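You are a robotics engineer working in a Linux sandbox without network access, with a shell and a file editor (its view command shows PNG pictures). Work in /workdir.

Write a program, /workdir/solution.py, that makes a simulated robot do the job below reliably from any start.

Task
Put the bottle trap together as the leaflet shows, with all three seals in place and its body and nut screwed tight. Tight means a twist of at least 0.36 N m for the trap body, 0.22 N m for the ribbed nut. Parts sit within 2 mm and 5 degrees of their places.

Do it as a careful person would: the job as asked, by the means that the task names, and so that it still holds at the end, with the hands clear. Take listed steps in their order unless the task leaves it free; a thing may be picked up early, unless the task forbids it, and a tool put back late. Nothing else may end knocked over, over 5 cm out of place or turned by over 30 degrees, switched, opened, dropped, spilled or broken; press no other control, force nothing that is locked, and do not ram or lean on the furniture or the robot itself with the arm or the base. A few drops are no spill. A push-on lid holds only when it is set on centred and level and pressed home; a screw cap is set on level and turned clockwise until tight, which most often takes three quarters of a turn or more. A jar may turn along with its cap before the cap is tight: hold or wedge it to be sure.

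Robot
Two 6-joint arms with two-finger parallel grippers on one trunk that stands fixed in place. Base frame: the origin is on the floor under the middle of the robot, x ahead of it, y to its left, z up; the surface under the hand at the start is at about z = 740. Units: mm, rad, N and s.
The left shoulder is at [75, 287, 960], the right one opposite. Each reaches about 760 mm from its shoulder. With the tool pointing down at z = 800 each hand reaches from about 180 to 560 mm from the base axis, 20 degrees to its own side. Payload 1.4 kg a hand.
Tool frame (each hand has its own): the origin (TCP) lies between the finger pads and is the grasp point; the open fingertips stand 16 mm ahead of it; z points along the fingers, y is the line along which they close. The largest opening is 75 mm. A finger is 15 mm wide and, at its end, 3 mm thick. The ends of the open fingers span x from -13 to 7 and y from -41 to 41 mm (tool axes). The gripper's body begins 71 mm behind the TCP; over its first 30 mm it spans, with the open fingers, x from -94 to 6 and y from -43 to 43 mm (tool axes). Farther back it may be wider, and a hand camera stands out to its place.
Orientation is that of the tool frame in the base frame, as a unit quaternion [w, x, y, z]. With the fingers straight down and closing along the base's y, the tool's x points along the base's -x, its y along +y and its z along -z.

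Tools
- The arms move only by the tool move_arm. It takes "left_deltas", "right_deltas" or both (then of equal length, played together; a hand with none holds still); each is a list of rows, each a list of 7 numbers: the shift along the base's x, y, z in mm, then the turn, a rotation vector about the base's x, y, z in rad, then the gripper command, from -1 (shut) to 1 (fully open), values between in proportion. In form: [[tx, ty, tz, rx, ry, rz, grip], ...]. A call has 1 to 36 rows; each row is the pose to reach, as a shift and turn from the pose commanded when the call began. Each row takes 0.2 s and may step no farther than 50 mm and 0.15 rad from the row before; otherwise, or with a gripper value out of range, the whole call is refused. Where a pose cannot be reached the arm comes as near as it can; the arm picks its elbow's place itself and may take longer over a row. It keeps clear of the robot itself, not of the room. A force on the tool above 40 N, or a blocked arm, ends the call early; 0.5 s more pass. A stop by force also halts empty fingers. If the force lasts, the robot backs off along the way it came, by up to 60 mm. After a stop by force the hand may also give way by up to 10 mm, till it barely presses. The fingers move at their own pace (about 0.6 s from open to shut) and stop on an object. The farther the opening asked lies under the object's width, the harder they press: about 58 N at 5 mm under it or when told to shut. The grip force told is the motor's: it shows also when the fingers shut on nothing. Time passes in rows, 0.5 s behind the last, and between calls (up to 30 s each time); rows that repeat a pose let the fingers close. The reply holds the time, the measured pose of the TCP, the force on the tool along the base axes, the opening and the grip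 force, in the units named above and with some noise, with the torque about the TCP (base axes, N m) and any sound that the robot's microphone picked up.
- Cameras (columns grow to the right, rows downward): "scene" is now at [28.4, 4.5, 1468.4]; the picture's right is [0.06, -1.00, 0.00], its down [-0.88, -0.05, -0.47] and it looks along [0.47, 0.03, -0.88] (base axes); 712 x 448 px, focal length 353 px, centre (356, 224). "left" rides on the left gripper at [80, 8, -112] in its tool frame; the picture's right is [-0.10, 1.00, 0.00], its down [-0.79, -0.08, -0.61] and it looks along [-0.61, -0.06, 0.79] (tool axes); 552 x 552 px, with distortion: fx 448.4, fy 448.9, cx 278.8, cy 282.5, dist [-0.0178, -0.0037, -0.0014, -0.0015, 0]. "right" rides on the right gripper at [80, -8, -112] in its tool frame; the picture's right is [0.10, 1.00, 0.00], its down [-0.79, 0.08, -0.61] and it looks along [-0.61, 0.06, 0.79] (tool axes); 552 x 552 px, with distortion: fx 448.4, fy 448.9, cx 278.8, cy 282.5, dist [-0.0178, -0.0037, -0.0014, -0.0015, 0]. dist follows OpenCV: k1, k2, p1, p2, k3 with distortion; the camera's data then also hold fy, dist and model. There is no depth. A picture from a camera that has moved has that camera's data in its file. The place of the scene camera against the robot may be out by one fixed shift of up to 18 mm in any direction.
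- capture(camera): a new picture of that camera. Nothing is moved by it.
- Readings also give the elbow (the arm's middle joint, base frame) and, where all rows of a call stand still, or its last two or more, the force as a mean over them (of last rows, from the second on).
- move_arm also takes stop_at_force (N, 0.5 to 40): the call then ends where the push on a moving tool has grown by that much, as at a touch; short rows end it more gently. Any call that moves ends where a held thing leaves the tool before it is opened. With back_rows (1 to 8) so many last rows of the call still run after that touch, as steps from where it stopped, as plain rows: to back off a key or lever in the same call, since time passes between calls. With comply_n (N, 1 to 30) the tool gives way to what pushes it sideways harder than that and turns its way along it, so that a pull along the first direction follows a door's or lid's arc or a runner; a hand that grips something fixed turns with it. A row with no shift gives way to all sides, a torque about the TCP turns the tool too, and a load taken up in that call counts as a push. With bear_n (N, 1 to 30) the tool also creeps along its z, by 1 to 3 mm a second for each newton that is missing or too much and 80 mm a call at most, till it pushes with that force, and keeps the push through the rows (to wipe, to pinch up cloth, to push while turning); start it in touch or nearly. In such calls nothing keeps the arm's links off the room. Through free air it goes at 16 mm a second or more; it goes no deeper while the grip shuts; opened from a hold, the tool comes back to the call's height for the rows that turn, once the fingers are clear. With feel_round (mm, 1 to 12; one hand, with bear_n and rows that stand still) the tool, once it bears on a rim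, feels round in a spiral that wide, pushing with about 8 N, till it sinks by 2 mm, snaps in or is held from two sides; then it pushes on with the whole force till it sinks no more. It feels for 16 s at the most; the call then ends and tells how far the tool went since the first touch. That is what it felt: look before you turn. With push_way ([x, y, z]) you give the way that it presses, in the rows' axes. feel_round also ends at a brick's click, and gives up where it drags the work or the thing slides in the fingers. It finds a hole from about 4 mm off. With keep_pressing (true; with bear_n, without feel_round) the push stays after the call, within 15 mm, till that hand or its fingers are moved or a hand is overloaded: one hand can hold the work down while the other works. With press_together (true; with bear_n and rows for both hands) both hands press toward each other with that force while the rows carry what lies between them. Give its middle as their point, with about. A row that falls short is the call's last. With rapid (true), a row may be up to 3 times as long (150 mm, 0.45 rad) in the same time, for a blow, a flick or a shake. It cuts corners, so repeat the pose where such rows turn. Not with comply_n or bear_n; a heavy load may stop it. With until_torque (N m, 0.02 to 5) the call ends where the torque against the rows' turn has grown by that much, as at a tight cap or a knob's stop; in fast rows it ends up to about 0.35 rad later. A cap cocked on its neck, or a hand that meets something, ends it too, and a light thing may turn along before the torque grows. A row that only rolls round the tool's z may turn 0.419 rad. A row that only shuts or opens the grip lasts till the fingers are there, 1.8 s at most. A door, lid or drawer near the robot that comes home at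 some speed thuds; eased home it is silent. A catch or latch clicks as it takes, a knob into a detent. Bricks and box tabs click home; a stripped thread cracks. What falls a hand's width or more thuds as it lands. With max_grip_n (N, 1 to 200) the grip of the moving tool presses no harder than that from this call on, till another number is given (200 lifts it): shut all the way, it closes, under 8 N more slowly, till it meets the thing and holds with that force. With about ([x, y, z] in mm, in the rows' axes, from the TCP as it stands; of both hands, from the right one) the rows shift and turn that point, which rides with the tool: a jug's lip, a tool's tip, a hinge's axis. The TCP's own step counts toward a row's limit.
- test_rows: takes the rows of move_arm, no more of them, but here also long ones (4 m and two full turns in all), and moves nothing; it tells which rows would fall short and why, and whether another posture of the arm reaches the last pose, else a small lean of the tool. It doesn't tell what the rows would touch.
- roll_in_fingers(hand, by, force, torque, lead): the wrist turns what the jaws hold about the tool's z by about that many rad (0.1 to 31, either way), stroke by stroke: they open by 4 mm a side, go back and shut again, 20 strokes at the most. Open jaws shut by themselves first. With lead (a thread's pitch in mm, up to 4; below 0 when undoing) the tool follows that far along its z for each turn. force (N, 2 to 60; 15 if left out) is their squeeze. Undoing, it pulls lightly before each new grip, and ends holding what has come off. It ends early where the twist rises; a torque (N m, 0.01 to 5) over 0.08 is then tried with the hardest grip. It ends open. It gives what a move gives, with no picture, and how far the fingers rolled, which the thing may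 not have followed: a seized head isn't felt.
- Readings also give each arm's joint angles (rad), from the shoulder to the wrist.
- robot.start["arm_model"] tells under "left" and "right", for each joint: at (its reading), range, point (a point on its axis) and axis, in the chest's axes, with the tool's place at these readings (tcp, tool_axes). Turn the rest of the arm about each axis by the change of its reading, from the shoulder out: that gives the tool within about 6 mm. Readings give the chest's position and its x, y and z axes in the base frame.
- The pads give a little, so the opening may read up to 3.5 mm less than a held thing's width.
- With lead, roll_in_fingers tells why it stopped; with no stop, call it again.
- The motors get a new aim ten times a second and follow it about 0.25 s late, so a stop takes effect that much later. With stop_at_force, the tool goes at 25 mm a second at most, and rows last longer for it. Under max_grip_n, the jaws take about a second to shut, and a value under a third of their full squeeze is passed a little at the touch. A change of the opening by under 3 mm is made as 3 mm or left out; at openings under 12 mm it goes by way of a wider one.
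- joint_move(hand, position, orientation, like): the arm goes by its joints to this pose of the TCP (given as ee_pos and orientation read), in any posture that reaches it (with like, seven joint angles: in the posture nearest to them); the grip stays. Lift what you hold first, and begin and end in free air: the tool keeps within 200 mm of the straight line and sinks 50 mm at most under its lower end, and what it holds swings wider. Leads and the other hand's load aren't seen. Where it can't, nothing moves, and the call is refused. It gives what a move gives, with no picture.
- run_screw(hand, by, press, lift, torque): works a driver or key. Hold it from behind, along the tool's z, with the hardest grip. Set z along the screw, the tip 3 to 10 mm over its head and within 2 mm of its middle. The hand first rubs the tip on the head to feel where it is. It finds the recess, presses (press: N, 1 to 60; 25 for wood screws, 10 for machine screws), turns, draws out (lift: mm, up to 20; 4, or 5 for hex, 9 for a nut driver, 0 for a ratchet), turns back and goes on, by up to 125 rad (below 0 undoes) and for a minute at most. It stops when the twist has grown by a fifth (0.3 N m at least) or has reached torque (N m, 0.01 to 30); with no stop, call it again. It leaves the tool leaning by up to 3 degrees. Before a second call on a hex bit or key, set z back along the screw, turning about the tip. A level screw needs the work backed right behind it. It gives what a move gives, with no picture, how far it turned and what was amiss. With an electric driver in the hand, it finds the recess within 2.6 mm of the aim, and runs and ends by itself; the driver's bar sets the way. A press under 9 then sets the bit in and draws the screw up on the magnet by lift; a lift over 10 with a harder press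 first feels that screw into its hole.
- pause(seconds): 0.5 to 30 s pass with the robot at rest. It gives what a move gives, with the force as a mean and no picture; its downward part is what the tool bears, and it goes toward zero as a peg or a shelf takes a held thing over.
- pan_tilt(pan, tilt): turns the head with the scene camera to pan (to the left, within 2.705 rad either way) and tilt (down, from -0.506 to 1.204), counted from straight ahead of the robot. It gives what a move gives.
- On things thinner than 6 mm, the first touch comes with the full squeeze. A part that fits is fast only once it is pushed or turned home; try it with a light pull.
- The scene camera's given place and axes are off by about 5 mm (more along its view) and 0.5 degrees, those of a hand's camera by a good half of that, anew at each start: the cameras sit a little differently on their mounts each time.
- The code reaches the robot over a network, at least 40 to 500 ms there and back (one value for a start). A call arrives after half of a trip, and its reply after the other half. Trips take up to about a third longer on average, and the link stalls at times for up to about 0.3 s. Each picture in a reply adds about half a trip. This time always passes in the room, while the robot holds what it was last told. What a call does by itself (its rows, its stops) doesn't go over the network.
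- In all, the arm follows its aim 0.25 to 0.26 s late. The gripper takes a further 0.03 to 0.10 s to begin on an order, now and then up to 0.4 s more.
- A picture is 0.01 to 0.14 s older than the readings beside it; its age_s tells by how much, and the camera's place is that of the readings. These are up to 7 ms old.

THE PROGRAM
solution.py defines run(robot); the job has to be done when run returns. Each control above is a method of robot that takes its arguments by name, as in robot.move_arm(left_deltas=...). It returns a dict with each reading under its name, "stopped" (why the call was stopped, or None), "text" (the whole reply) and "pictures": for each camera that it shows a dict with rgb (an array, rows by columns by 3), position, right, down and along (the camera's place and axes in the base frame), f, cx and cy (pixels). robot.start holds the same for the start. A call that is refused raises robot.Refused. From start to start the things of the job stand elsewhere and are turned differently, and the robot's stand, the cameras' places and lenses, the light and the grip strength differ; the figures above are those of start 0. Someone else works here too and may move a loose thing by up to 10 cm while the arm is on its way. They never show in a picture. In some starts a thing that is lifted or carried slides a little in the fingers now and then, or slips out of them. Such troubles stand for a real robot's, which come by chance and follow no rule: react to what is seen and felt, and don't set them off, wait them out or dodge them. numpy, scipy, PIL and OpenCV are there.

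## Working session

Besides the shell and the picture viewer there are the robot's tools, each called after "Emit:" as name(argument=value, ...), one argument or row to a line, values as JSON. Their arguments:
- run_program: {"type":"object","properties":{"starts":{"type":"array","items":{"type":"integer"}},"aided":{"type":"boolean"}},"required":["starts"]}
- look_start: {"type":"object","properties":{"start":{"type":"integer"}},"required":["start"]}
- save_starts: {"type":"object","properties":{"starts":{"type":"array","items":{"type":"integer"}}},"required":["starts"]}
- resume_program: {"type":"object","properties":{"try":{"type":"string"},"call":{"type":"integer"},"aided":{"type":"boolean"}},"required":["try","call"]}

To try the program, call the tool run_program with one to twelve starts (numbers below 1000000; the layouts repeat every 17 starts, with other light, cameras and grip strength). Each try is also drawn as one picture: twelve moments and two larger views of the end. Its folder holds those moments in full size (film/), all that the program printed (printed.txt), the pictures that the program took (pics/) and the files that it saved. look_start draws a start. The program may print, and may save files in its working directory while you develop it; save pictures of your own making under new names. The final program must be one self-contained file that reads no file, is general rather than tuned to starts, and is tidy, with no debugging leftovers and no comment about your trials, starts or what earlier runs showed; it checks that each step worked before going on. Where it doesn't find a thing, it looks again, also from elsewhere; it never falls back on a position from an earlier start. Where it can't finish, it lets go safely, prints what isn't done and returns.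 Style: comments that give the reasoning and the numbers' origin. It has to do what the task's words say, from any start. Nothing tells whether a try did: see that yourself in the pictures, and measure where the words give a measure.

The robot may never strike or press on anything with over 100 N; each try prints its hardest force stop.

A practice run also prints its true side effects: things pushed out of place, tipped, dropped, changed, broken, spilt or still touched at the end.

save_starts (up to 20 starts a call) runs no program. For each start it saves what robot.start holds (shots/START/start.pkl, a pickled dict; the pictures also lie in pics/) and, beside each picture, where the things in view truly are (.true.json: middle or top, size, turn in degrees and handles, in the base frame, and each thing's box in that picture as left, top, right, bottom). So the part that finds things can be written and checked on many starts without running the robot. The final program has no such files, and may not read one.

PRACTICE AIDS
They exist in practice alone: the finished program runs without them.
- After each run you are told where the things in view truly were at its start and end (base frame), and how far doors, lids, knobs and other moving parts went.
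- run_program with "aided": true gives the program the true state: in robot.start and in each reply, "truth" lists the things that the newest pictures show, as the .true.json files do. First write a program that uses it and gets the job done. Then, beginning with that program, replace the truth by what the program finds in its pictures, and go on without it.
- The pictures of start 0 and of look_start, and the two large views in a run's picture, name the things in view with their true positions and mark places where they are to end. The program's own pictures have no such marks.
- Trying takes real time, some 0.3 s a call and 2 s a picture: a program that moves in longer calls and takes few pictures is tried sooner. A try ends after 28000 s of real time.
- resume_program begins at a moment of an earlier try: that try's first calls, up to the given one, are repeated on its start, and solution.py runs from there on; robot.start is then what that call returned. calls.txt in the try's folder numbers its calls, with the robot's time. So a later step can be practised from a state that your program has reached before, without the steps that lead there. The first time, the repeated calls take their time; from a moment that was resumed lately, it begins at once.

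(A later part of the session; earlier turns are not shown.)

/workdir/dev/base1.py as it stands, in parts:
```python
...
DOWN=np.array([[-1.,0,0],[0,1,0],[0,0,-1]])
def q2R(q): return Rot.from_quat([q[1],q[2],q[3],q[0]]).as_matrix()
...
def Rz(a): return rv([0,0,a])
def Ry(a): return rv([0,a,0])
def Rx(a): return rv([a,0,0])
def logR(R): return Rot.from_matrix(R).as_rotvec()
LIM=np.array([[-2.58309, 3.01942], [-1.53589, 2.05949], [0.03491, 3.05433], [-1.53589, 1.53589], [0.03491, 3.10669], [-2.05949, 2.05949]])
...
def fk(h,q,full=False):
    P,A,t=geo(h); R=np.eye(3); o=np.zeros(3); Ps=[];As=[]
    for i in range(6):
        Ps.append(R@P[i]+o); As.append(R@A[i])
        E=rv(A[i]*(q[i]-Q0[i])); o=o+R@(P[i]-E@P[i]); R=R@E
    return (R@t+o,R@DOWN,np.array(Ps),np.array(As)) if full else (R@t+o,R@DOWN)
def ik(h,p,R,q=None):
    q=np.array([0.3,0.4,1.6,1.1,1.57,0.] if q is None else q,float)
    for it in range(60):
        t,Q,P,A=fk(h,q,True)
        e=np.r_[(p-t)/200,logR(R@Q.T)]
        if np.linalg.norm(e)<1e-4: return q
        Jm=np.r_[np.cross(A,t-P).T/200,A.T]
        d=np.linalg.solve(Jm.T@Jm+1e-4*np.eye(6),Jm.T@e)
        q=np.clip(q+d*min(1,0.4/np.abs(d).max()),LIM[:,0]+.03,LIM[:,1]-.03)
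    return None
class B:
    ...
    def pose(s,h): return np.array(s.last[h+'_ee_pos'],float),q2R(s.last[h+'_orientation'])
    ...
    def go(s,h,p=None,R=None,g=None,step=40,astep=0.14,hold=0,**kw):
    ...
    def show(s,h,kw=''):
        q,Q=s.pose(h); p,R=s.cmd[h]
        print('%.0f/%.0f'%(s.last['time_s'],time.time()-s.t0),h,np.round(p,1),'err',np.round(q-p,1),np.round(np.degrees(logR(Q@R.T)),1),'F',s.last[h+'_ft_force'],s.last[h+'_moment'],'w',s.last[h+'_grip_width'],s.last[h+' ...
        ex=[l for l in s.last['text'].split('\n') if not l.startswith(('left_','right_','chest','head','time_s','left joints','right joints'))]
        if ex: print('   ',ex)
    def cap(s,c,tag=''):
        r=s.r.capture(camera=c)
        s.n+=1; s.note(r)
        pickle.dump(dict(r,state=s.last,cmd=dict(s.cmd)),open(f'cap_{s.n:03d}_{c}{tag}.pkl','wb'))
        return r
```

```bash
cd /workdir; sed -n 1,200p runs/004_start1/printed.txt | cut -c1-220 | grep -v '^left_\|^right_' | head -60; python3 -c "
import cv2,numpy as np,glob,pickle
fs=sorted(glob.glob('runs/004_start1/cap_*_left.pkl'))
ims=[pickle.load(open(f,'rb'))['pictures']['left']['rgb'][:,:,::-1] for f in fs]
cv2.imwrite('pics/a.png',np.vstack([np.hstack(ims[3*r:3*r+3]) for r in range(2)]))
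"
```

```text
2/1 right [ 250. -400. 1020.] err [-1.5 -2.9  0.6] [-0.9  0.  -0.1] F [0.2, 0.5, 0.2] [-0.07, -0.01, 0.01] w 75.0 0.0 None 
5/3 left [ 250.  450. 1020.] err [-0.3  1.2 -0.7] [0.8 0.1 0.1] F [-1.7, -1.3, -1.8] [0.08, -0.05, 0.05] w 75.0 0.1 None 
time_s: 6.7
chest position: [-0.2, -0.1, 960.0]
chest axes: [[1.0, 0.0, 0.0], [0.0, 1.0, 0.0], [0.0, 0.0, 1.0]]
head pan, tilt: [0.0, 1.098] dict_keys([])
11/8 left [287.9  44.4 955.1] err [0.1 1.2 0.2] [-0.4  0.2  0.4] F [-1.1, 1.4, -1.2] [-0.04, 0.0, 0.02] w 75.0 0.1 None 
15/11 left [320.2 196.1 991. ] err [0.8 0.2 0. ] [-0.1 -0.3 -0.4] F [-0.5, 0.2, 0.4] [-0.01, 0.01, 0.0] w 75.0 0.1 None 
17/14 left [352.5 121.1 903.2] err [ 0.3 -0.2  2.3] [-0.1 -0.  -0.2] F [0.5, 0.2, 1.3] [0.01, 0.0, 0.03] w 75.0 0.0 None 
20/16 left [335.4  51.6 966.9] err [-0.9  0.5 -0.1] [-0.2 -0.  -0.4] F [-1.4, 1.4, -0.4] [-0.05, 0.02, -0.03] w 75.0 0.0 None 
23/19 left [322.6 126.9 933.3] err [ 0.1 -0.5 -0.6] [ 0.6  0.5 -0.3] F [0.0, 0.0, -0.3] [0.02, 0.05, 0.0] w 75.0 0.0 None 
26/21 left [375.3  81.  946.1] err [-0.5  0.2  0.6] [-0.3 -0.1 -0.3] F [-1.4, 1.7, -0.3] [-0.07, 0.01, -0.02] w 75.0 0.1 None 
31/25 left [ 3.321e+02 -8.000e-01  9.640e+02] err [0.6 0.9 1.4] [-0.1 -0.1  0.6] F [-0.5, -0.3, -1.2] [-0.03, -0.01, 0.01] w 75.0 0.0 None 
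36/28 left [321.5  55.3 993.3] err [ 0.3 -0.8 -1.6] [ 0.4 -0.1 -0.6] F [1.4, -1.6, -0.2] [0.04, 0.03, -0.01] w 75.0 0.0 None 
39/32 left [362.7  96.6 939.5] err [-0.7 -1.6  1.1] [-0.2 -0.2  0.1] F [-1.2, 1.2, -0.7] [-0.01, -0.01, 0.02] w 75.0 0.1 None 
43/35 left [367.2 136.3 928.2] err [-0.3 -1.8 -1.8] [ 0.2  0.4 -0.4] F [2.9, -0.4, -0.1] [0.0, 0.04, -0.04] w 75.0 0.0 None 
46/38 left [366.1 -38.  978.2] err [-0.3  0.3  1.5] [-0.3 -0.1 -0.2] F [-5.5, 4.5, -3.1] [-0.02, 0.03, -0.01] w 75.0 0.0 None 
48/40 left [366.5 -39.8 941.2] err [ 0.8 -1.3 -1.9] [ 0.7  0.1 -0.4] F [2.4, -1.5, 1.1] [0.01, -0.05, -0.01] w 75.0 0.1 None 
54/45 left [343.  107.5 904.2] err [-0.8 -0.8 -1.1] [0.1 0.1 0.2] F [0.3, -0.7, -0.3] [-0.02, 0.03, 0.01] w 75.0 0.0 None 
57/48 left [339.5  -2.2 920.2] err [0.1 1.1 0.8] [-0.1 -0.1 -0. ] F [-1.9, 3.1, -0.3] [0.05, 0.03, -0.02] w 75.0 0.0 None 
60/50 left [388.7  76.1 969.8] err [-0.2 -0.3 -2.7] [0.4 0.1 0.3] F [1.3, -1.1, 0.9] [0.04, 0.02, 0.02] w 75.0 0.0 None 
64/54 left [422.3 157.8 932.6] err [-0.6 -0.1 -2.4] [ 0.4  0.3 -0.5] F [-5.2, -0.7, -1.3] [0.02, -0.05, 0.02] w 75.0 0.1 None 
67/57 left [309.4 191.2 931.9] err [-0.2 -0.5  0.1] [ 0.2  0.4 -0.5] F [1.5, -0.1, 1.0] [0.01, 0.06, -0.04] w 75.0 0.0 None 
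70/60 left [341.5 -15.4 922.9] err [-1.6 -0.1  0.6] [-0.3 -0.2 -0.3] F [-1.9, 1.9, -0.8] [0.01, 0.0, -0.01] w 75.0 0.0 None 
75/63 left [332.9 188.8 947.6] err [-0.8 -0.8 -0.2] [0.1 0.2 0.1] F [1.3, -1.6, 1.0] [0.03, 0.0, 0.02] w 75.0 0.0 None 
78/67 left [301.5 112.6 940.9] err [ 0.1  0.8 -0.7] [0.4 0.3 0.4] F [1.3, -1.3, 0.1] [0.01, 0.01, -0.02] w 75.0 0.1 None 
81/70 left [431.2 174.3 949.8] err [-0.   0.7  1.2] [ 0.2 -0.4 -0.1] F [-3.8, 0.6, -0.4] [0.03, -0.03, 0.03] w 75.0 0.1 None 
84/72 left [320.1  83.8 931.9] err [ 1.4  1.5 -2.5] [ 0.4  0.2 -0.1] F [4.3, -2.4, 1.2] [0.07, 0.01, 0.03] w 75.0 0.1 None 
88/77 left [374.2  97.  940.7] err [-0.1 -1.5 -1.7] [-0.2  0.4 -0.4] F [1.5, -1.0, 0.4] [-0.02, 0.02, 0.01] w 75.0 0.0 None 
91/79 left [388.8  87.3 913.8] err [-8.7  6.5 14.8] [-16.7  -0.1  69.9] F [-7.4, 4.1, -0.9] [-0.03, -0.02, 0.03] w 75.0 0.1 None 
    ['left hand out of reach, approached as far as the arm can: row 8 (row 8: joint 4 at its end (1 is at the shoulder); short by 2.0 mm and 0.14 rad)']
95/82 left [357.4 160.7 940.1] err [-9.1  5.9 13. ] [-25.7  22.3  62.5] F [1.5, -0.3, 1.1] [0.04, 0.01, -0.01] w 75.0 0.0 None 
98/85 left [353.   40.6 993. ] err [-8.5 27.7  1.7] [-17.5   4.1  60.5] F [-1.4, 1.9, -2.4] [-0.04, -0.02, -0.1] w 75.0 0.1 None 
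    ['left hand out of reach, approached as far as the arm can: row 6 (row 6: joint 6 at its end (1 is at the shoulder); short by 4.0 mm and 0.035 rad)']
101/87 left [ 250.  420. 1020.] err [  5.7 -27.3   0.3] [-27.4   2.6  61.6] F [-0.4, -2.2, -2.3] [-0.02, -0.02, 0.03] w 75.0 0.1 None 
    ['left hand out of reach, approached as far as the arm can: row 9 (row 9: joint 4 at its end (1 is at the shoulder); short by 15.0 mm and 0.017 rad)']
104/89 right [374.6 -60.2 943.6] err [ 0.  -1.4  0.9] [ 0.  -0.1 -0.4] F [-1.2, -1.4, -0.4] [0.0, -0.01, 0.02] w 75.0 0.1 None 
108/92 right [ 372.3 -133.7  978.7] err [ 1.3  0.1 -1. ] [ 0.1  0.1 -0.1] F [0.7, 1.1, -0.5] [0.02, 0.03, 0.01] w 75.0 0.1 None 
110/94 right [388.8   6.7 990. ] err [-0.2 -2.2 -3.5] [-0.6  0.2 -0.1] F [-4.4, -4.9, -4.0] [0.01, -0.04, 0.02] w 75.0 0.1 None 
115/96 right [311.1 -15.6 950.4] err [-1.  -0.2 -1.3] [-0.6  0.4  0.6] F [1.2, 1.4, 1.7] [-0.04, 0.03, 0.02] w 75.0 0.1 None 
118/99 right [362.1 -41.4 945.2] err [-0.2 -0.7  1.3] [ 0.1 -0.3 -0.2] F [-2.0, -2.3, -1.0] [0.01, -0.03, -0.01] w 75.0 0.0 None 
122/102 right [ 348.5 -180.3  967.9] err [-0.2  0.1 -0.9] [-0.3  0.1  0.4] F [2.3, 0.6, 0.1] [-0.07, 0.02, -0.03] w 75.0 0.0 None 
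126/106 right [379.7 -62.5 964.1] err [-12.8 -52.    0.3] [ 18.7   6.5 -61. ] F [-5.4, -3.5, -0.9] [0.02, 0.02, -0.04] w 75.0 0.1 None 
    ['right hand out of reach, approached as far as the arm can: row 11 (row 11: joint 4 at its end (1 is at the shoulder); short by 7.0 mm and 0.14 rad)']
129/108 right [ 312.6 -158.2  951.1] err [-13.6 -53.1  -1.7] [  7.5  39.4 -49.2] F [1.9, -0.1, -0.4] [-0.04, -0.01, 0.01] w 75.0 0.0 None 
132/110 right [351.6 -33.3 938.6] err [-13.6 -53.8  -0.1] [  6.6  28.9 -56. ] F [-2.1, -0.2, 0.1] [0.0, -0.01, 0.03] w 75.0 0.0 None 
134/113 right [ 397.1 -113.5  940.3] err [-15.  -52.1  -2.1] [  9.8  42.1 -47.2] F [-0.7, 0.4, -0.3] [-0.04, -0.01, 0.0] w 75.0 0.0 None 
139/117 right [412.1  75.4 919.1] err [-16.9 -87.7   1.8] [ 14.   -4.3 -39. ] F [0.6, -0.5, 0.0] [0.01, 0.0, 0.03] w 75.0 0.0 None 
    ['right hand out of reach, approached as far as the arm can: row 16 (row 16: joint 6 at its end (1 is at the shoulder); short by 13.0 mm and 0.157 rad)']
144/121 right [325.7 -24.9 941.5] err [-14.7 -85.7   3.9] [ 20.1  28.3 -24.1] F [1.6, 1.7, 0.5] [0.02, -0.04, 0.02] w 75.0 0.0 None 
148/124 right [ 377.2 -187.   917.3] err [-16.8 -86.3   3.2] [ 20.5   9.8 -34.4] F [-1.4, 0.7, -0.2] [0.0, -0.02, 0.02] w 75.0 0.1 None 
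151/127 right [ 360.3 -141.8  948.6] err [-16.7 -88.2   1.6] [ 21.7  29.3 -21.6] F [-0.3, -0.2, -0.1] [-0.04, -0.01, 0.0] w 75.0 0.1 None 
154/129 right [ 368.5  -67.1 1008.9] err [-17.  -86.5   4.6] [ 17.9  25.6 -27.8] F [-5.5, -2.1, -2.4] [0.03, -0.03, 0.05] w 75.0 0.1 None 
157/131 right [321.8 -38.3 938.4] err [-15.9 -87.4   4.5] [ 24.8   5.  -33.5] F [1.6, 0.3, 1.0] [0.0, 0.02, 0.05] w 75.0 0.1 None 
160/134 right [ 369.7 -143.6  915.5] err [-16.8 -86.2   4.5] [ 29.   -9.6 -28.1] F [2.5, 1.0, -1.9] [-0.04, -0.03, -0.05] w 75.0 0.0 None 
163/137 right [382.4  54.4 928.2] err [-17.  -88.    4.8] [ 17.1 -12.1 -36.2] F [-1.6, -2.1, -1.0] [0.04, -0.03, 0.04] w 75.0 0.0 None 
167/140 right [ 339.5 -142.3  969.6] err [-17.2 -86.1   4.7] [ 19.5  16.7 -32.9] F [-1.4, 0.4, -1.5] [0.01, -0.02, -0.01] w 75.0 0.1 None 
170/142 right [306.4  -8.8 935.8] err [-16.  -88.3   5.8] [  9.8  33.2 -23.3] F [-0.5, -0.1, 0.7] [0.02, 0.01, -0.01] w 75.0 0.1 None 
172/144 right [ 423.5 -125.2  921.6] err [-54.5 -50.1   7.4] [  9.4  35.1 -38.3] F [-7.3, -0.6, -1.7] [0.03, -0.03, -0.05] w 75.0 0.0 None 
    ['right hand out of reach, approached as far as the arm can: row 4 (row 4: joint 4 at its end (1 is at the shoulder); short by 19.0 mm and 0.07 rad)']
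```

View /workdir/pics/a.png

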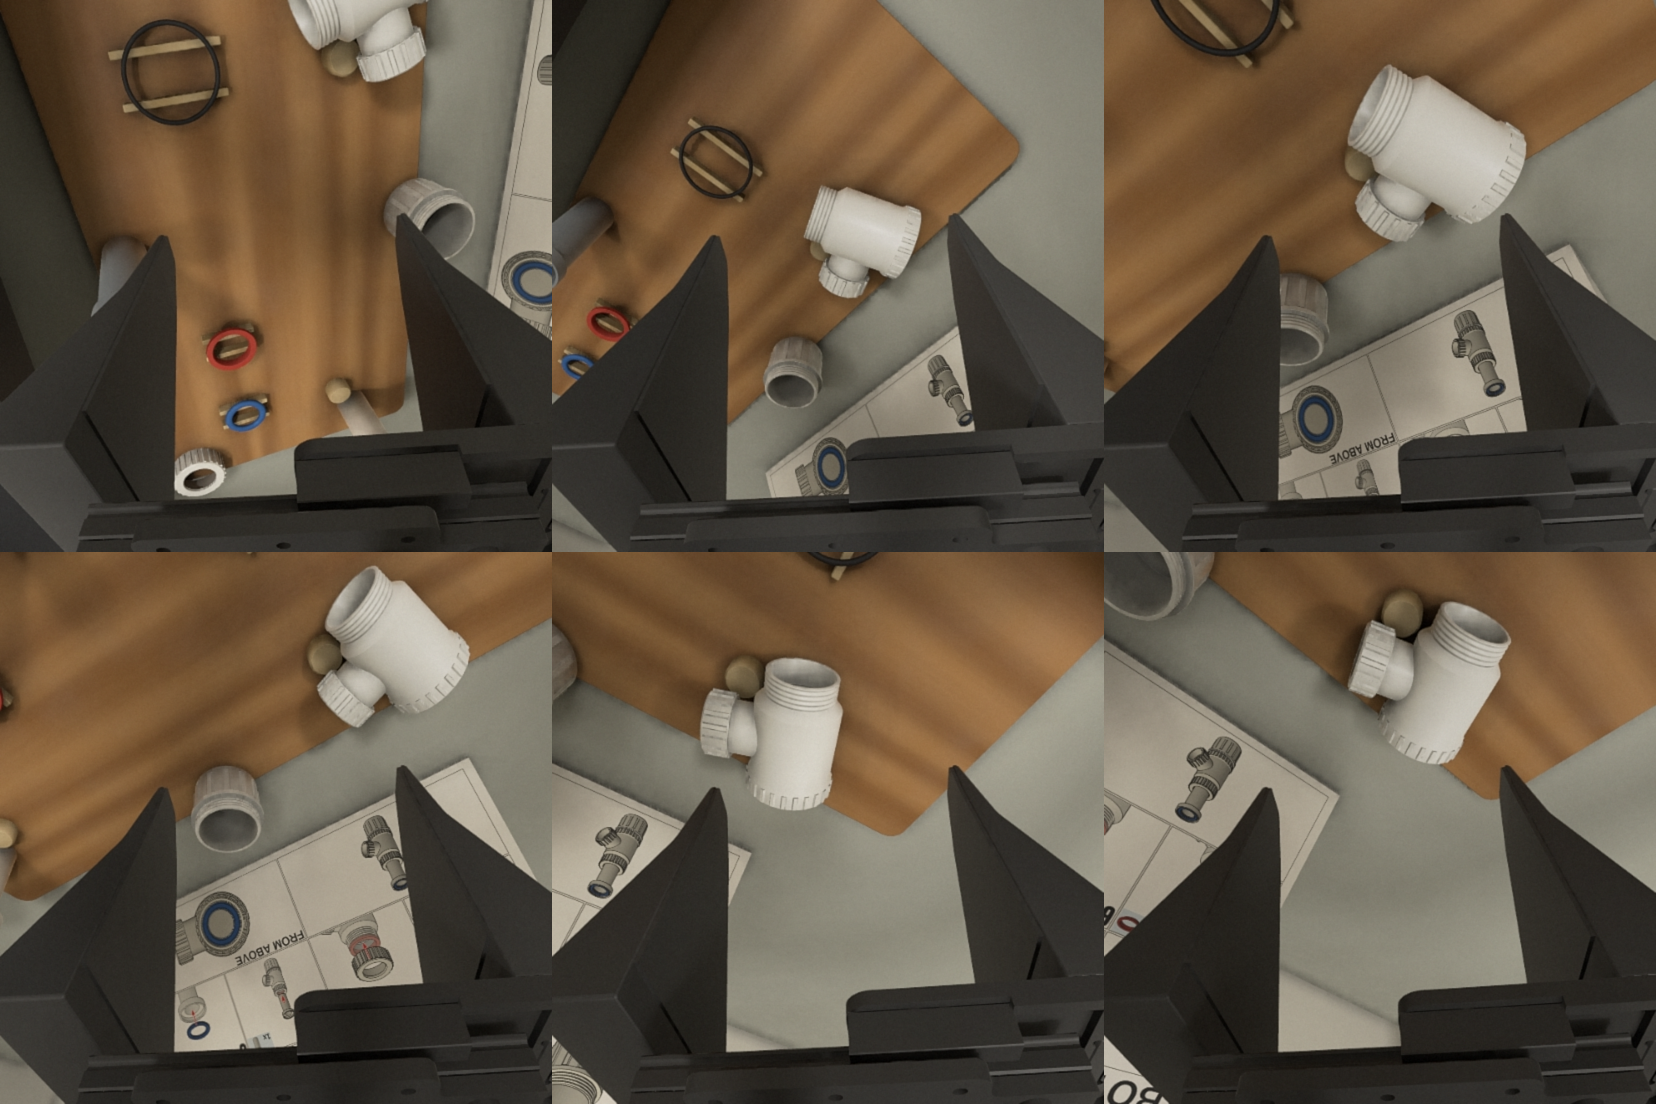

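```bash
cd /workdir; cat > dev/vis0.py <<'EOF'
import numpy as np,cv2,pickle,glob,sys
sys.path.insert(0,'/workdir/dev')
from base1 import *
np.set_printoptions(precision=2,suppress=True,linewidth=170)
def load(f):
    d=pickle.load(open(f,'rb')); c=list(d['pictures'])[0]; p=d['pictures'][c]
    p=dict(p); p['cam']=c; p['R']=Rot.from_matrix(np.c_[p['right'],p['down'],p['along']]).as_matrix(); p['t']=np.array(p['position'])
    p['state']=d['state']; p['truth']={t['name']:t for t in d.get('truth',[])}
    return p
def proj(p,X,R=None,t=None):
    R=p['R'] if R is None else R; t=p['t'] if t is None else t
    C=(X-t)@R; x=C[:,0]/C[:,2]; y=C[:,1]/C[:,2]
    if 'dist' in p:
        k1,k2,p1,p2,_=p['dist']; r2=np.minimum(x*x+y*y,2); g=1+k1*r2+k2*r2*r2
        x,y=x*g+2*p1*x*y+p2*(r2+2*x*x),y*g+p1*(r2+2*y*y)+2*p2*x*y
    uv=np.c_[p['f']*x+p['cx'],p.get('fy',p['f'])*y+p['cy']]
    uv[C[:,2]<10]=-1e4
    return uv
def circ(c,r,n=60):
    a=np.linspace(0,2*np.pi,n,endpoint=False); return np.array(c)+np.c_[r*np.cos(a),r*np.sin(a),0*a]
def dots(im,uv,col=(0,255,0),k=1):
    for u,v in uv:
        if -5<u<2000 and -5<v<2000: cv2.circle(im,(int(round((u+.5)*k-.5)),int(round((v+.5)*k-.5))),0 if k==1 else 1,col,-1)
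EOF
python3 - <<'EOF'
import sys; sys.path.insert(0,'/workdir/dev')
from vis0 import *
fs=sorted(glob.glob('runs/004_start1/cap_*.pkl'))
ims=[]
for f in [fs[i] for i in (1,2,7,28,29,30)]:
    p=load(f); im=p['rgb'].copy()
    Rb=Rz(np.radians(-84)); o=np.array([345,-24,0.])
    s=np.linspace(-1,1,100)
    X=np.vstack([np.c_[280*s,135+0*s,750+0*s],np.c_[280*s,-135+0*s,750+0*s],np.c_[280+0*s,135*s,750+0*s],np.c_[-280+0*s,135*s,750+0*s],circ([-115,-50,761],30),circ([105,-50,767],22),circ([195,-50,763],20.5)])
    dots(im,proj(p,X@Rb.T+o)); ims.append(im)
    h=p['cam']; q=np.array(p['state'][h+'_joint angles'])[[0,1,3,4,5,6]]
    t,R=fk(h,q); Rr=q2R(p['state'][h+'_orientation']); tr=np.array(p['state'][h+'_ee_pos'])
    print(h,q,t-tr,np.degrees(logR(R@Rr.T)),'cam in tool',Rr.T@(p['t']-tr),np.degrees(logR(Rr.T@p['R'])),p['age_s'])
cv2.imwrite('pics/a.png',np.vstack([np.hstack(ims[3*r:3*r+3]) for r in range(2)])[:,:,::-1])
EOF
```

```text
left [ 1.02  0.34  1.56  1.17  1.84 -0.43] [0.31 0.04 0.44] [-0.06 -0.04  0.  ] cam in tool [  79.6     8.31 -111.24] [-28.42 -31.41  91.86] 0.047
left [ 0.38  0.26  1.5   1.45  1.49 -0.29] [ 0.19  0.19 -0.01] [-0.   -0.03  0.11] cam in tool [  79.31    7.95 -111.33] [-28.45 -31.34  91.81] 0.057
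left [ 0.81  0.47  1.29  1.15  1.42 -0.36] [-0.12  0.18 -0.24] [ 0.04 -0.05 -0.08] cam in tool [  79.8     8.32 -110.84] [-28.45 -31.33  91.92] 0.029
right [ 0.62  0.19  1.65  1.06  1.66 -0.87] [-0.08 -0.03 -0.19] [-0.06  0.11  0.01] cam in tool [  80.41   -8.22 -111.23] [-30.64 -27.71  81.23] 0.033
right [ 0.78  0.78  0.71  1.48  1.54 -0.47] [-0.    0.1  -0.39] [ 0.06  0.03 -0.02] cam in tool [  80.28   -8.46 -111.55] [-30.61 -27.89  81.18] 0.024
right [0.72 0.56 1.24 1.44 1.54 1.26] [ 0.08 -0.3  -0.46] [-0.04  0.06  0.05] cam in tool [  79.13   -8.22 -111.67] [-30.54 -27.73  81.11] 0.044
```

View /workdir/pics/a.png

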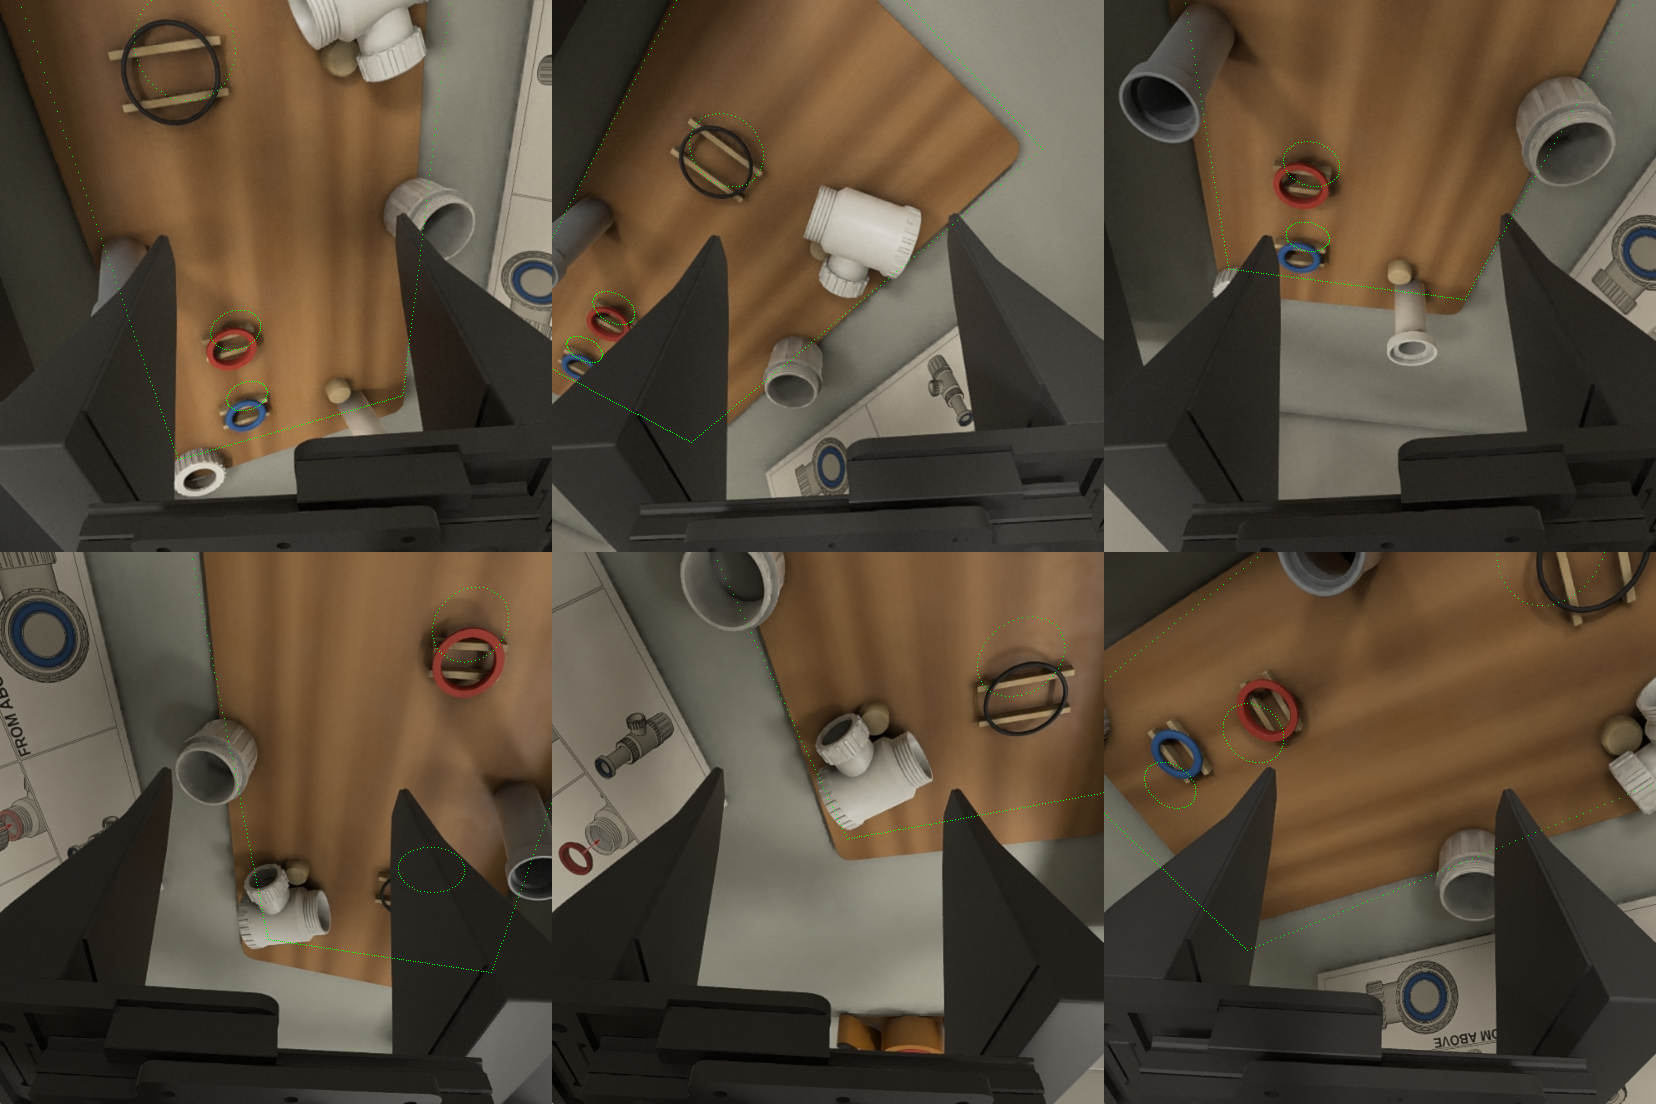

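```bash
cd /workdir; cat dev/base1.py > solution.py; cat >> solution.py <<'EOF'
def path(b,h,p,R,g=None,hold=2):
    q0=ik(h,*b.cmd[h],b.q(h)); q1=ik(h,p,R,q0)
    if q1 is None or q0 is None: return False
    n=int(np.ceil(np.abs(q1-q0).max()/0.2))+1
    while True:
        P=[fk(h,q0+(q1-q0)*k/n) for k in range(n+1)]
        if all(np.linalg.norm(P[k][0]-P[k-1][0])<48 and np.linalg.norm(logR(P[k][1]@P[k-1][1].T))<0.14 for k in range(1,n+1)): break
        n+=1
    P=P[1:]+[P[-1]]*hold
    if g is not None: b.g[h]=g
    while P:
        p0,R0=b.cmd[h]; part=P[:14] if len(P)>17 else P; P=P[len(part):]
        b.last=b.r.move_arm(**{h+'_deltas':[list(map(float,np.r_[a-p0,logR(A@R0.T),b.g[h]])) for a,A in part]})
        b.cmd[h]=part[-1]; b.show(h)
        if 'reach' in b.last['text']: b.cmd[h]=b.pose(h); return False
    return True
def run(robot):
    b=B(robot)
    b.go('right',[250,-400,1020]); b.go('left',[250,450,1020])
    b.last=robot.pan_tilt(pan=0.,tilt=1.1)
    b.cap('scene')
    rng=np.random.default_rng(1)
    T=b.truth
    for h,s,names in (('left',1,['trap body','cup seal','trap cup','dip tube']),('right',-1,['cone washer','flat washer','ribbed nut','inlet pipe'])):
        for g in (-1,-.5,0,.5,1):
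            b.go(h,g=g,hold=4); b.cap(h,'_grip')
        for nm in names:
            k=0;tries=0; P=np.array(T[nm]['centre'])
            while k<5 and tries<3000:
                tries+=1
                R=Rz(rng.uniform(-2,2))@Ry(rng.uniform(-0.6,0.5))@Rx(rng.uniform(-0.3,0.3))@DOWN
                d=R@[-0.36,0,0.93]
                p=P-d*rng.uniform(190,260)-R@[80,0,-112]
                c=p+R@[80,0,-112]
                if c[0]<250 or p[2]<868 or p[0]>540: continue
                q=ik(h,p,R,b.q(h))
                if q is None: continue
                b.go(h,b.cmd[h][0]+[0,0,25])
                if path(b,h,p+[0,0,25],R,hold=0):
                    b.go(h,p,hold=2); b.cap(h,'_'+nm.split()[0]+nm.split()[1]); k+=1
        b.go(h,b.cmd[h][0]+[0,0,50])
        path(b,h,np.array([250,420*s,1020]),DOWN)
    print(time.time()-b.t0)
EOF
```

```text
(no output)
```

Emit:
run_program(
  starts=[12],
  aided=true,
)

```text
start 12: the program ran to its end; ended at 1181 s after 1329 calls; force stops 0; side effects: none; picture: runs/005_start12/film.png
truly, at the start (base frame, mm): trap cup middle [539.0, 19.0, 777.0], turned 159.0 degrees; cup seal middle [387.0, 121.0, 761.0], turned -82.0 degrees; dip tube middle [553.0, 124.0, 798.0], turned 149.0 degrees; cone washer middle [419.0, -97.0, 763.0], turned -82.0 degrees; inlet pipe middle [371.0, -262.0, 791.0], turned -132.0 degrees; flat washer middle [433.0, -186.0, 761.0], turned -82.0 degrees; trap body middle [389.0, 241.0, 776.0], turned -178.0 degrees; ribbed nut middle [338.0, -115.0, 759.0], turned -141.0 degrees; trap parts board middle [454.0, 14.0, 752.0], turned -82.0 degrees
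truly, at the end (base frame, mm): trap cup middle [539.0, 19.0, 777.0], turned 159.0 degrees; cup seal middle [387.0, 121.0, 761.0], turned -82.0 degrees; dip tube middle [553.0, 124.0, 798.0], turned 149.0 degrees; cone washer middle [419.0, -97.0, 763.0], turned -82.0 degrees; inlet pipe middle [371.0, -262.0, 791.0], turned -132.0 degrees; flat washer middle [433.0, -186.0, 761.0], turned -82.0 degrees; trap body middle [389.0, 241.0, 776.0], turned -178.0 degrees; ribbed nut middle [338.0, -115.0, 759.0], turned -141.0 degrees
by 25.0 mm and 0.0 rad)"]
1166/1320 right [  250.  -400. 16145.] err [    44.6    -34.7 -14760.2] [-36.5 -67.6   2.2] F [-0.2, -0.3, -0.4] [-0.01, 0.05, -0.02] w 75.0 0.0 None 
    ["right hand out of reach, approached as far as the arm can: row 1 (row 1: the arm can't take that pose from this posture; short by 25.0 mm and 0.0 rad)"]
1170/1325 right [  250.  -400. 16170.] err [    44.6    -34.7 -14785.2] [-36.6 -67.7   2.2] F [-0.7, -0.3, 0.4] [0.01, 0.03, 0.0] w 75.0 0.0 None 
    ["right hand out of reach, approached as far as the arm can: row 1 (row 1: the arm can't take that pose from this posture; short by 25.0 mm and 0.0 rad)"]
1173/1329 right [  250.  -400. 16195.] err [    44.6    -34.7 -14810.2] [-36.6 -67.7   2.2] F [-0.2, -0.3, 0.0] [0.02, 0.02, -0.03] w 75.0 0.1 None 
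    ["right hand out of reach, approached as far as the arm can: row 1 (row 1: the arm can't take that pose from this posture; short by 25.0 mm and 0.0 rad)"]
1174/1331 right [  250.  -400. 16220.] err [    44.6    -34.7 -14835.2] [-36.6 -67.7   2.2] F [1.0, 0.4, -0.5] [0.0, 0.01, 0.03] w 75.0 0.0 None 
    ["right hand out of reach, approached as far as the arm can: row 1 (row 1: the arm can't take that pose from this posture; short by 25.0 mm and 0.0 rad)"]
1176/1333 right [  250.  -400. 16245.] err [    44.6    -34.7 -14860.2] [-36.6 -67.7   2.2] F [0.4, 0.8, -0.5] [0.0, 0.03, 0.0] w 75.0 0.1 None 
    ["right hand out of reach, approached as far as the arm can: row 1 (row 1: the arm can't take that pose from this posture; short by 25.0 mm and 0.0 rad)"]
1179/1338 right [  250.  -400. 16270.] err [    44.6    -34.7 -14885.2] [-36.6 -67.7   2.2] F [-0.8, -0.4, -0.6] [0.01, 0.02, 0.01] w 75.0 0.0 None 
    ["right hand out of reach, approached as far as the arm can: row 1 (row 1: the arm can't take that pose from this posture; short by 26.0 mm and 0.0 rad)"]
1180/1338 right [  250.  -400. 16295.] err [    44.6    -34.7 -14910.2] [-36.6 -67.7   2.2] F [0.4, 0.2, 0.6] [-0.03, 0.07, -0.03] w 75.0 0.1 None 
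    ["right hand out of reach, approached as far as the arm can: row 1 (row 1: the arm can't take that pose from this posture; short by 25.0 mm and 0.0 rad)"]
1181/1340 right [  250.  -400. 16345.] err [    44.6    -34.7 -14960.2] [-36.6 -67.7   2.2] F [-0.6, -0.1, 0.1] [0.0, 0.03, -0.01] w 75.0 0.1 None 
    ["right hand out of reach, approached as far as the arm can: row 1 (row 1: the arm can't take that pose from this posture; short by 25.0 mm and 0.0 rad)"]
1339.6018526554108
```

```bash
cd /workdir; ls runs/005_start12/*.pkl | xargs -n1 basename | tr '\n' ' '; head -70 runs/005_start12/printed.txt | cut -c1-170 | grep -n reach | head -5;  python3 -c "
import cv2,numpy as np,glob,pickle
fs=sorted(glob.glob('runs/005_start12/cap_*_left_*.pkl'))
ims=[pickle.load(open(f,'rb'))['pictures']['left']['rgb'][:,:,::-1] for f in fs]
print(len(ims))
ims=[ims[i] for i in (0,2,4)]+ims[5:]
while len(ims)%3: ims.append(ims[0]*0)
cv2.imwrite('pics/a.png',np.vstack([np.hstack(ims[3*r:3*r+3]) for r in range(min(3,len(ims)//3))]))
"
```

```text
cap_001_scene.pkl cap_002_left_grip.pkl cap_003_left_grip.pkl cap_004_left_grip.pkl cap_005_left_grip.pkl cap_006_left_grip.pkl cap_007_right_grip.pkl cap_008_right_grip.pkl cap_009_right_grip.pkl cap_010_right_grip.pkl cap_011_right_grip.pkl 9:    ['left hand out of reach, approached as far as the arm can: row 1 (row 1: joint 4 at its end (1 is at the shoulder); short by 11.0 mm and 0.0 rad)']
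11:    ['left hand out of reach, approached as far as the arm can: row 1 (row 1: joint 4 at its end (1 is at the shoulder); short by 25.0 mm and 0.0 rad)']
13:    ['left hand out of reach, approached as far as the arm can: row 1 (row 1: joint 4 at its end (1 is at the shoulder); short by 25.0 mm and 0.0 rad)']
15:    ['left hand out of reach, approached as far as the arm can: row 1 (row 1: joint 4 at its end (1 is at the shoulder); short by 25.0 mm and 0.0 rad)']
17:    ['left hand out of reach, approached as far as the arm can: row 1 (row 1: joint 4 at its end (1 is at the shoulder); short by 24.0 mm and 0.0 rad)']
5
```

View /workdir/pics/a.png

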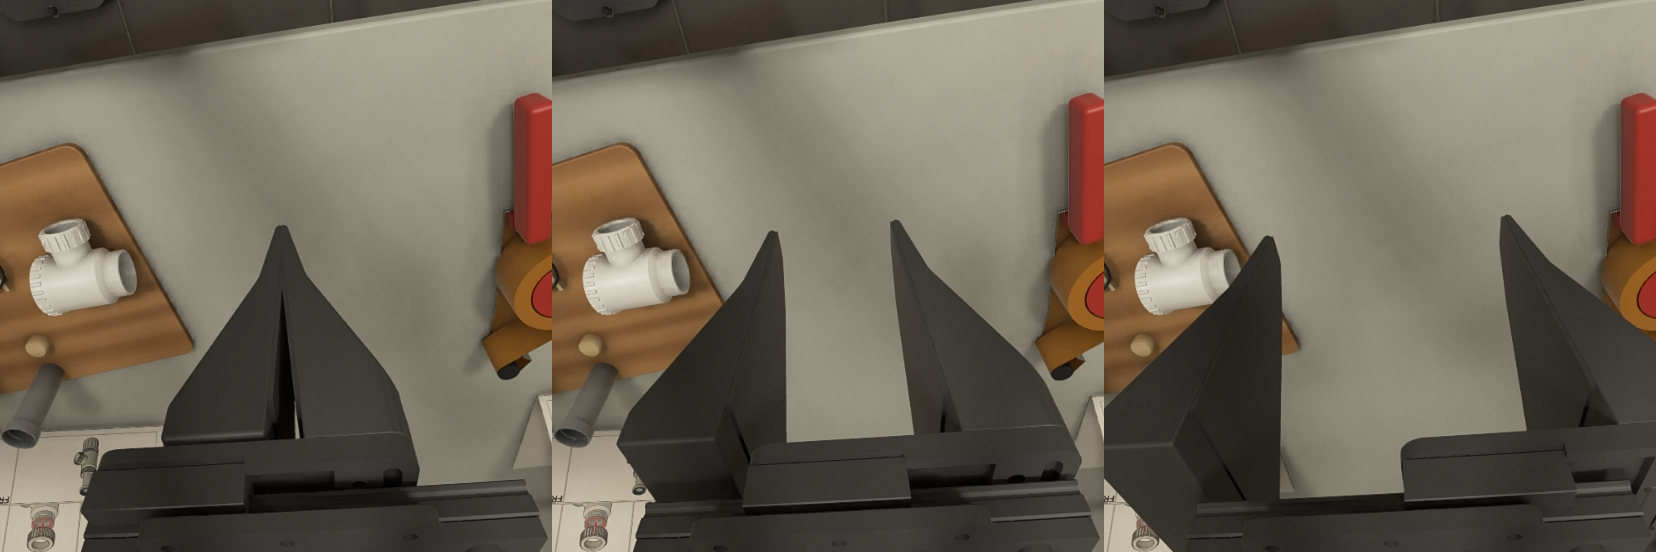

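```bash
cd /workdir; sed -i 's/LIM\[:,0\]+.03,LIM\[:,1\]-.03/LIM[:,0]+.005,LIM[:,1]-.005/' dev/base1.py; cat >> dev/base1.py <<'EOF'
def path(b,h,p,R,g=None,hold=2):
    b.calls=getattr(b,'calls',0)+1
    assert b.calls<150
    q0=ik(h,*b.cmd[h],b.q(h)); q1=ik(h,p,R,q0)
    assert q0 is not None and q1 is not None
    n=int(np.ceil(np.abs(q1-q0).max()/0.2))+1
    while True:
        P=[fk(h,q0+(q1-q0)*k/n) for k in range(n+1)]
        if all(np.linalg.norm(P[k][0]-P[k-1][0])<48 and np.linalg.norm(logR(P[k][1]@P[k-1][1].T))<0.14 for k in range(1,n+1)): break
        n+=1
    P=P[1:]+[P[-1]]*hold
    if g is not None: b.g[h]=g
    while P:
        p0,R0=b.cmd[h]; part=P[:14] if len(P)>17 else P; P=P[len(part):]
        b.last=b.r.move_arm(**{h+'_deltas':[list(map(float,np.r_[a-p0,logR(A@R0.T),b.g[h]])) for a,A in part]})
        b.cmd[h]=part[-1]; b.show(h)
        assert 'reach' not in b.last['text'] and not b.last['stopped']
    return True
def okq(q,m=0.08): return q is not None and (q>LIM[:,0]+m).all() and (q<LIM[:,1]-m).all() and 0.4<q[4]<2.7
EOF
cat dev/base1.py > solution.py; cat >> solution.py <<'EOF'
def run(robot):
    b=B(robot)
    b.go('right',[280,-400,980]); b.go('left',[280,400,980])
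    rng=np.random.default_rng(1)
    T=b.truth
    for h,s,names in (('left',1,['trap body','cup seal','trap cup','dip tube']),('right',-1,['cone washer','flat washer','ribbed nut','inlet pipe'])):
        for nm in names:
            k=0;tries=0; P=np.array(T[nm]['centre'])
            while k<4 and tries<3000:
                tries+=1
                R=Rz(rng.uniform(-2,2))@Ry(rng.uniform(-0.6,0.5))@Rx(rng.uniform(-0.3,0.3))@DOWN
                d=R@[-0.36,0,0.93]
                p=P-d*rng.uniform(190,260)-R@[80,0,-112]
                c=p+R@[80,0,-112]
                if c[0]<260 or p[2]<872 or p[0]>540: continue
                if not okq(ik(h,p,R,b.q(h))) or not okq(ik(h,p+[0,0,30],R,b.q(h))): continue
                path(b,h,p+[0,0,30],R,hold=0)
                b.go(h,p,hold=2); b.cap(h,'_'+nm.split()[0]+nm.split()[1]); k+=1
                b.go(h,p+[0,0,30])
        path(b,h,np.array([280,400*s,980]),DOWN)
    # look at the left gripper with the right camera
    path(b,'left',np.array([400,130,930]),DOWN)
    h='right';P=np.array([410,130,1010]);best=None
    for tries in range(3000):
        R=Rz(rng.uniform(0.5,2))@Ry(rng.uniform(-1.5,-0.6))@Rx(rng.uniform(-0.3,0.3))@DOWN
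        d=R@[-0.4,0,0.917]
        p=P-d*380-R@[80,0,-112]
        if abs(d[2])<0.1 and d[1]>0.97 and okq(ik(h,p,R,b.q(h))): best=p,R;break
    path(b,h,*best)
    for a in (0,0.5,-0.5,-1.0,-1.57,-2.1):
        path(b,'left',np.array([400,130,930]),Rz(a)@DOWN); b.cap(h,'_other')
    path(b,'left',np.array([400,130,930]),Rz(-1.57)@DOWN,g=-1,hold=4); b.cap(h,'_other')
    print(time.time()-b.t0)
EOF
```

```text
(no output)
```

Emit:
run_program(
  starts=[12],
  aided=true,
)

```text
start 12: the program ran to its end; ended at 188 s after 153 calls; force stops 0; side effects: none; picture: runs/006_start12/film.png
truly, at the start (base frame, mm): trap cup middle [539.0, 19.0, 777.0], turned 159.0 degrees; cup seal middle [387.0, 121.0, 761.0], turned -82.0 degrees; dip tube middle [553.0, 124.0, 798.0], turned 149.0 degrees; cone washer middle [419.0, -97.0, 763.0], turned -82.0 degrees; inlet pipe middle [371.0, -262.0, 791.0], turned -132.0 degrees; flat washer middle [433.0, -186.0, 761.0], turned -82.0 degrees; trap body middle [389.0, 241.0, 776.0], turned -178.0 degrees; ribbed nut middle [338.0, -115.0, 759.0], turned -141.0 degrees; trap parts board middle [454.0, 14.0, 752.0], turned -82.0 degrees
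truly, at the end (base frame, mm): trap cup middle [539.0, 19.0, 777.0], turned 159.0 degrees; cup seal middle [387.0, 121.0, 761.0], turned -82.0 degrees; dip tube middle [553.0, 124.0, 798.0], turned 149.0 degrees; cone washer middle [419.0, -97.0, 763.0], turned -82.0 degrees; inlet pipe middle [371.0, -262.0, 791.0], turned -132.0 degrees; flat washer middle [433.0, -186.0, 761.0], turned -82.0 degrees; trap body middle [389.0, 241.0, 776.0], turned -178.0 degrees; ribbed nut middle [338.0, -115.0, 759.0], turned -141.0 degrees; trap parts board middle [454.0, 14.0, 752.0], turned -82.0 degrees; trap leaflet middle [772.0, 9.0, 873.0], turned -94.0 degrees
-1.7, 0.0, -2.5] [-0.04, -0.08, -0.03] w 75.0 0.0 None 
153/173 right [ 382.3 -281.7  941.8] err [0.  1.1 0.5] [-0.  -0.3  0.1] F [-5.1, 1.3, -1.4] [-0.04, -0.08, 0.04] w 75.0 0.0 None 
154/174 right [ 382.3 -281.7  911.8] err [-0.2  0.9  2.2] [-0.  -0.3  0.1] F [0.2, -0.2, 0.7] [0.02, 0.03, 0.01] w 75.0 0.1 None 
155/176 right [ 382.3 -281.7  941.8] err [-1.   1.2 -2.8] [0.1 0.5 0.1] F [-0.5, 0.5, -2.5] [-0.01, -0.09, 0.03] w 75.0 0.0 None 
159/179 right [ 344.9 -302.3  911.7] err [-0.1 -1.4  0. ] [-0.4  0.4 -0.4] F [2.7, -1.1, 1.1] [0.02, 0.03, -0.03] w 75.0 0.0 None 
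160/181 right [ 344.9 -302.3  881.7] err [-0.5 -0.8  2. ] [-0.4 -0.1 -0.3] F [0.0, -0.8, 0.4] [-0.02, 0.03, -0.01] w 75.0 0.1 None 
161/183 right [ 344.9 -302.3  911.7] err [-2.  -1.1 -1.9] [-0.4  0.4 -0.4] F [2.1, -0.1, -2.6] [-0.02, -0.01, -0.04] w 75.0 0.0 None 
163/186 right [ 370.4 -254.2  916.9] err [-0.5 -0.3  0.2] [ 0.  -0.4 -0.1] F [-6.4, -2.2, -1.8] [0.05, -0.05, 0.07] w 75.0 0.0 None 
164/187 right [ 370.4 -254.2  886.9] err [-0.5 -0.2  2.1] [ 0.1 -0.2 -0.2] F [0.1, 0.1, 0.9] [0.01, 0.03, -0.01] w 75.0 0.1 None 
165/189 right [ 370.4 -254.2  916.9] err [-0.7 -0.1 -2.9] [-0.   0.4 -0.1] F [-0.6, -0.8, -2.1] [0.05, -0.1, 0.02] w 75.0 0.1 None 
167/191 right [ 280. -400.  980.] err [ 1.9 -0.7 -0.7] [-0.5  0.   0.1] F [1.9, -0.5, 0.1] [-0.06, -0.02, 0.01] w 75.0 0.0 None 
170/194 left [400. 130. 930.] err [-1.4 -1.5  1.1] [-0.3  0.1 -0.3] F [-7.0, 3.7, -1.8] [-0.08, -0.02, -0.03] w 75.0 0.1 None 
174/197 right [ 422.2 -114.4 1044.6] err [-0.8 -1.5  0.6] [-0.2  0.4 -0.2] F [-2.2, 0.9, -0.6] [0.0, 0.02, 0.01] w 75.0 0.1 None 
175/198 left [400. 130. 930.] err [-1.  -1.2  1.2] [-0.3  0.  -0.3] F [-1.0, 0.6, 0.0] [-0.08, -0.01, -0.03] w 75.0 0.0 None 
177/202 left [400. 130. 930.] err [-1.5 -1.2 -1.3] [-0.   0.5 -0.4] F [-5.6, 1.9, -3.0] [-0.03, -0.01, -0.02] w 75.0 0.0 None 
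179/206 left [400. 130. 930.] err [0.4 0.5 1.1] [ 0.1 -0.3  0.3] F [0.1, 0.6, -0.2] [0.04, 0.01, 0.0] w 75.0 0.0 None 
181/208 left [400. 130. 930.] err [ 1.   0.1 -2.1] [0.3 0.5 0.2] F [2.0, -0.7, 0.3] [-0.04, 0.02, 0.0] w 75.0 0.1 None 
183/211 left [400. 130. 930.] err [ 0.5  0.5 -2.4] [0.2 0.4 0.3] F [1.3, -0.6, -0.7] [0.01, 0.02, 0.0] w 75.0 0.0 None 
185/214 left [400. 130. 930.] err [ 0.2  0.7 -1.6] [0.3 0.4 0.4] F [0.9, -1.0, 0.0] [0.01, 0.02, -0.03] w 75.0 0.0 None 
187/217 left [400. 130. 930.] err [-0.2 -1.2  0.5] [-0.1 -0.2 -0.2] F [-0.5, 0.2, -0.5] [0.01, 0.02, -0.02] w 0.0 39.0 None 
217.8508517742157
```

```bash
cd /workdir; python3 -c "
import cv2,numpy as np,glob,pickle
def L(f):
    d=pickle.load(open(f,'rb'))['pictures']; return list(d.values())[0]['rgb'][:,:,::-1]
fs=sorted(glob.glob('runs/006_start12/cap_*other.pkl'))
ims=[np.clip(L(f)[::-1,::-1]*1.8,0,255).astype(np.uint8) for f in fs]
ims=[ims[i] for i in (0,1,2,4,5,6)]
cv2.imwrite('pics/a.png',np.vstack([np.hstack(ims[3*r:3*r+3]) for r in range(2)]))
fs=sorted(glob.glob('runs/006_start12/cap_*.pkl'))[:32]
ims=[cv2.resize(L(f)[30:300,150:420],(400,400),interpolation=cv2.INTER_CUBIC) for f in fs]
cv2.imwrite('pics/b.png',np.vstack([np.hstack(ims[4*r:4*r+4]) for r in range(4)]))
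cv2.imwrite('pics/c.png',np.vstack([np.hstack(ims[4*r:4*r+4]) for r in range(4,8)]))
"
```

```text
(no output)
```

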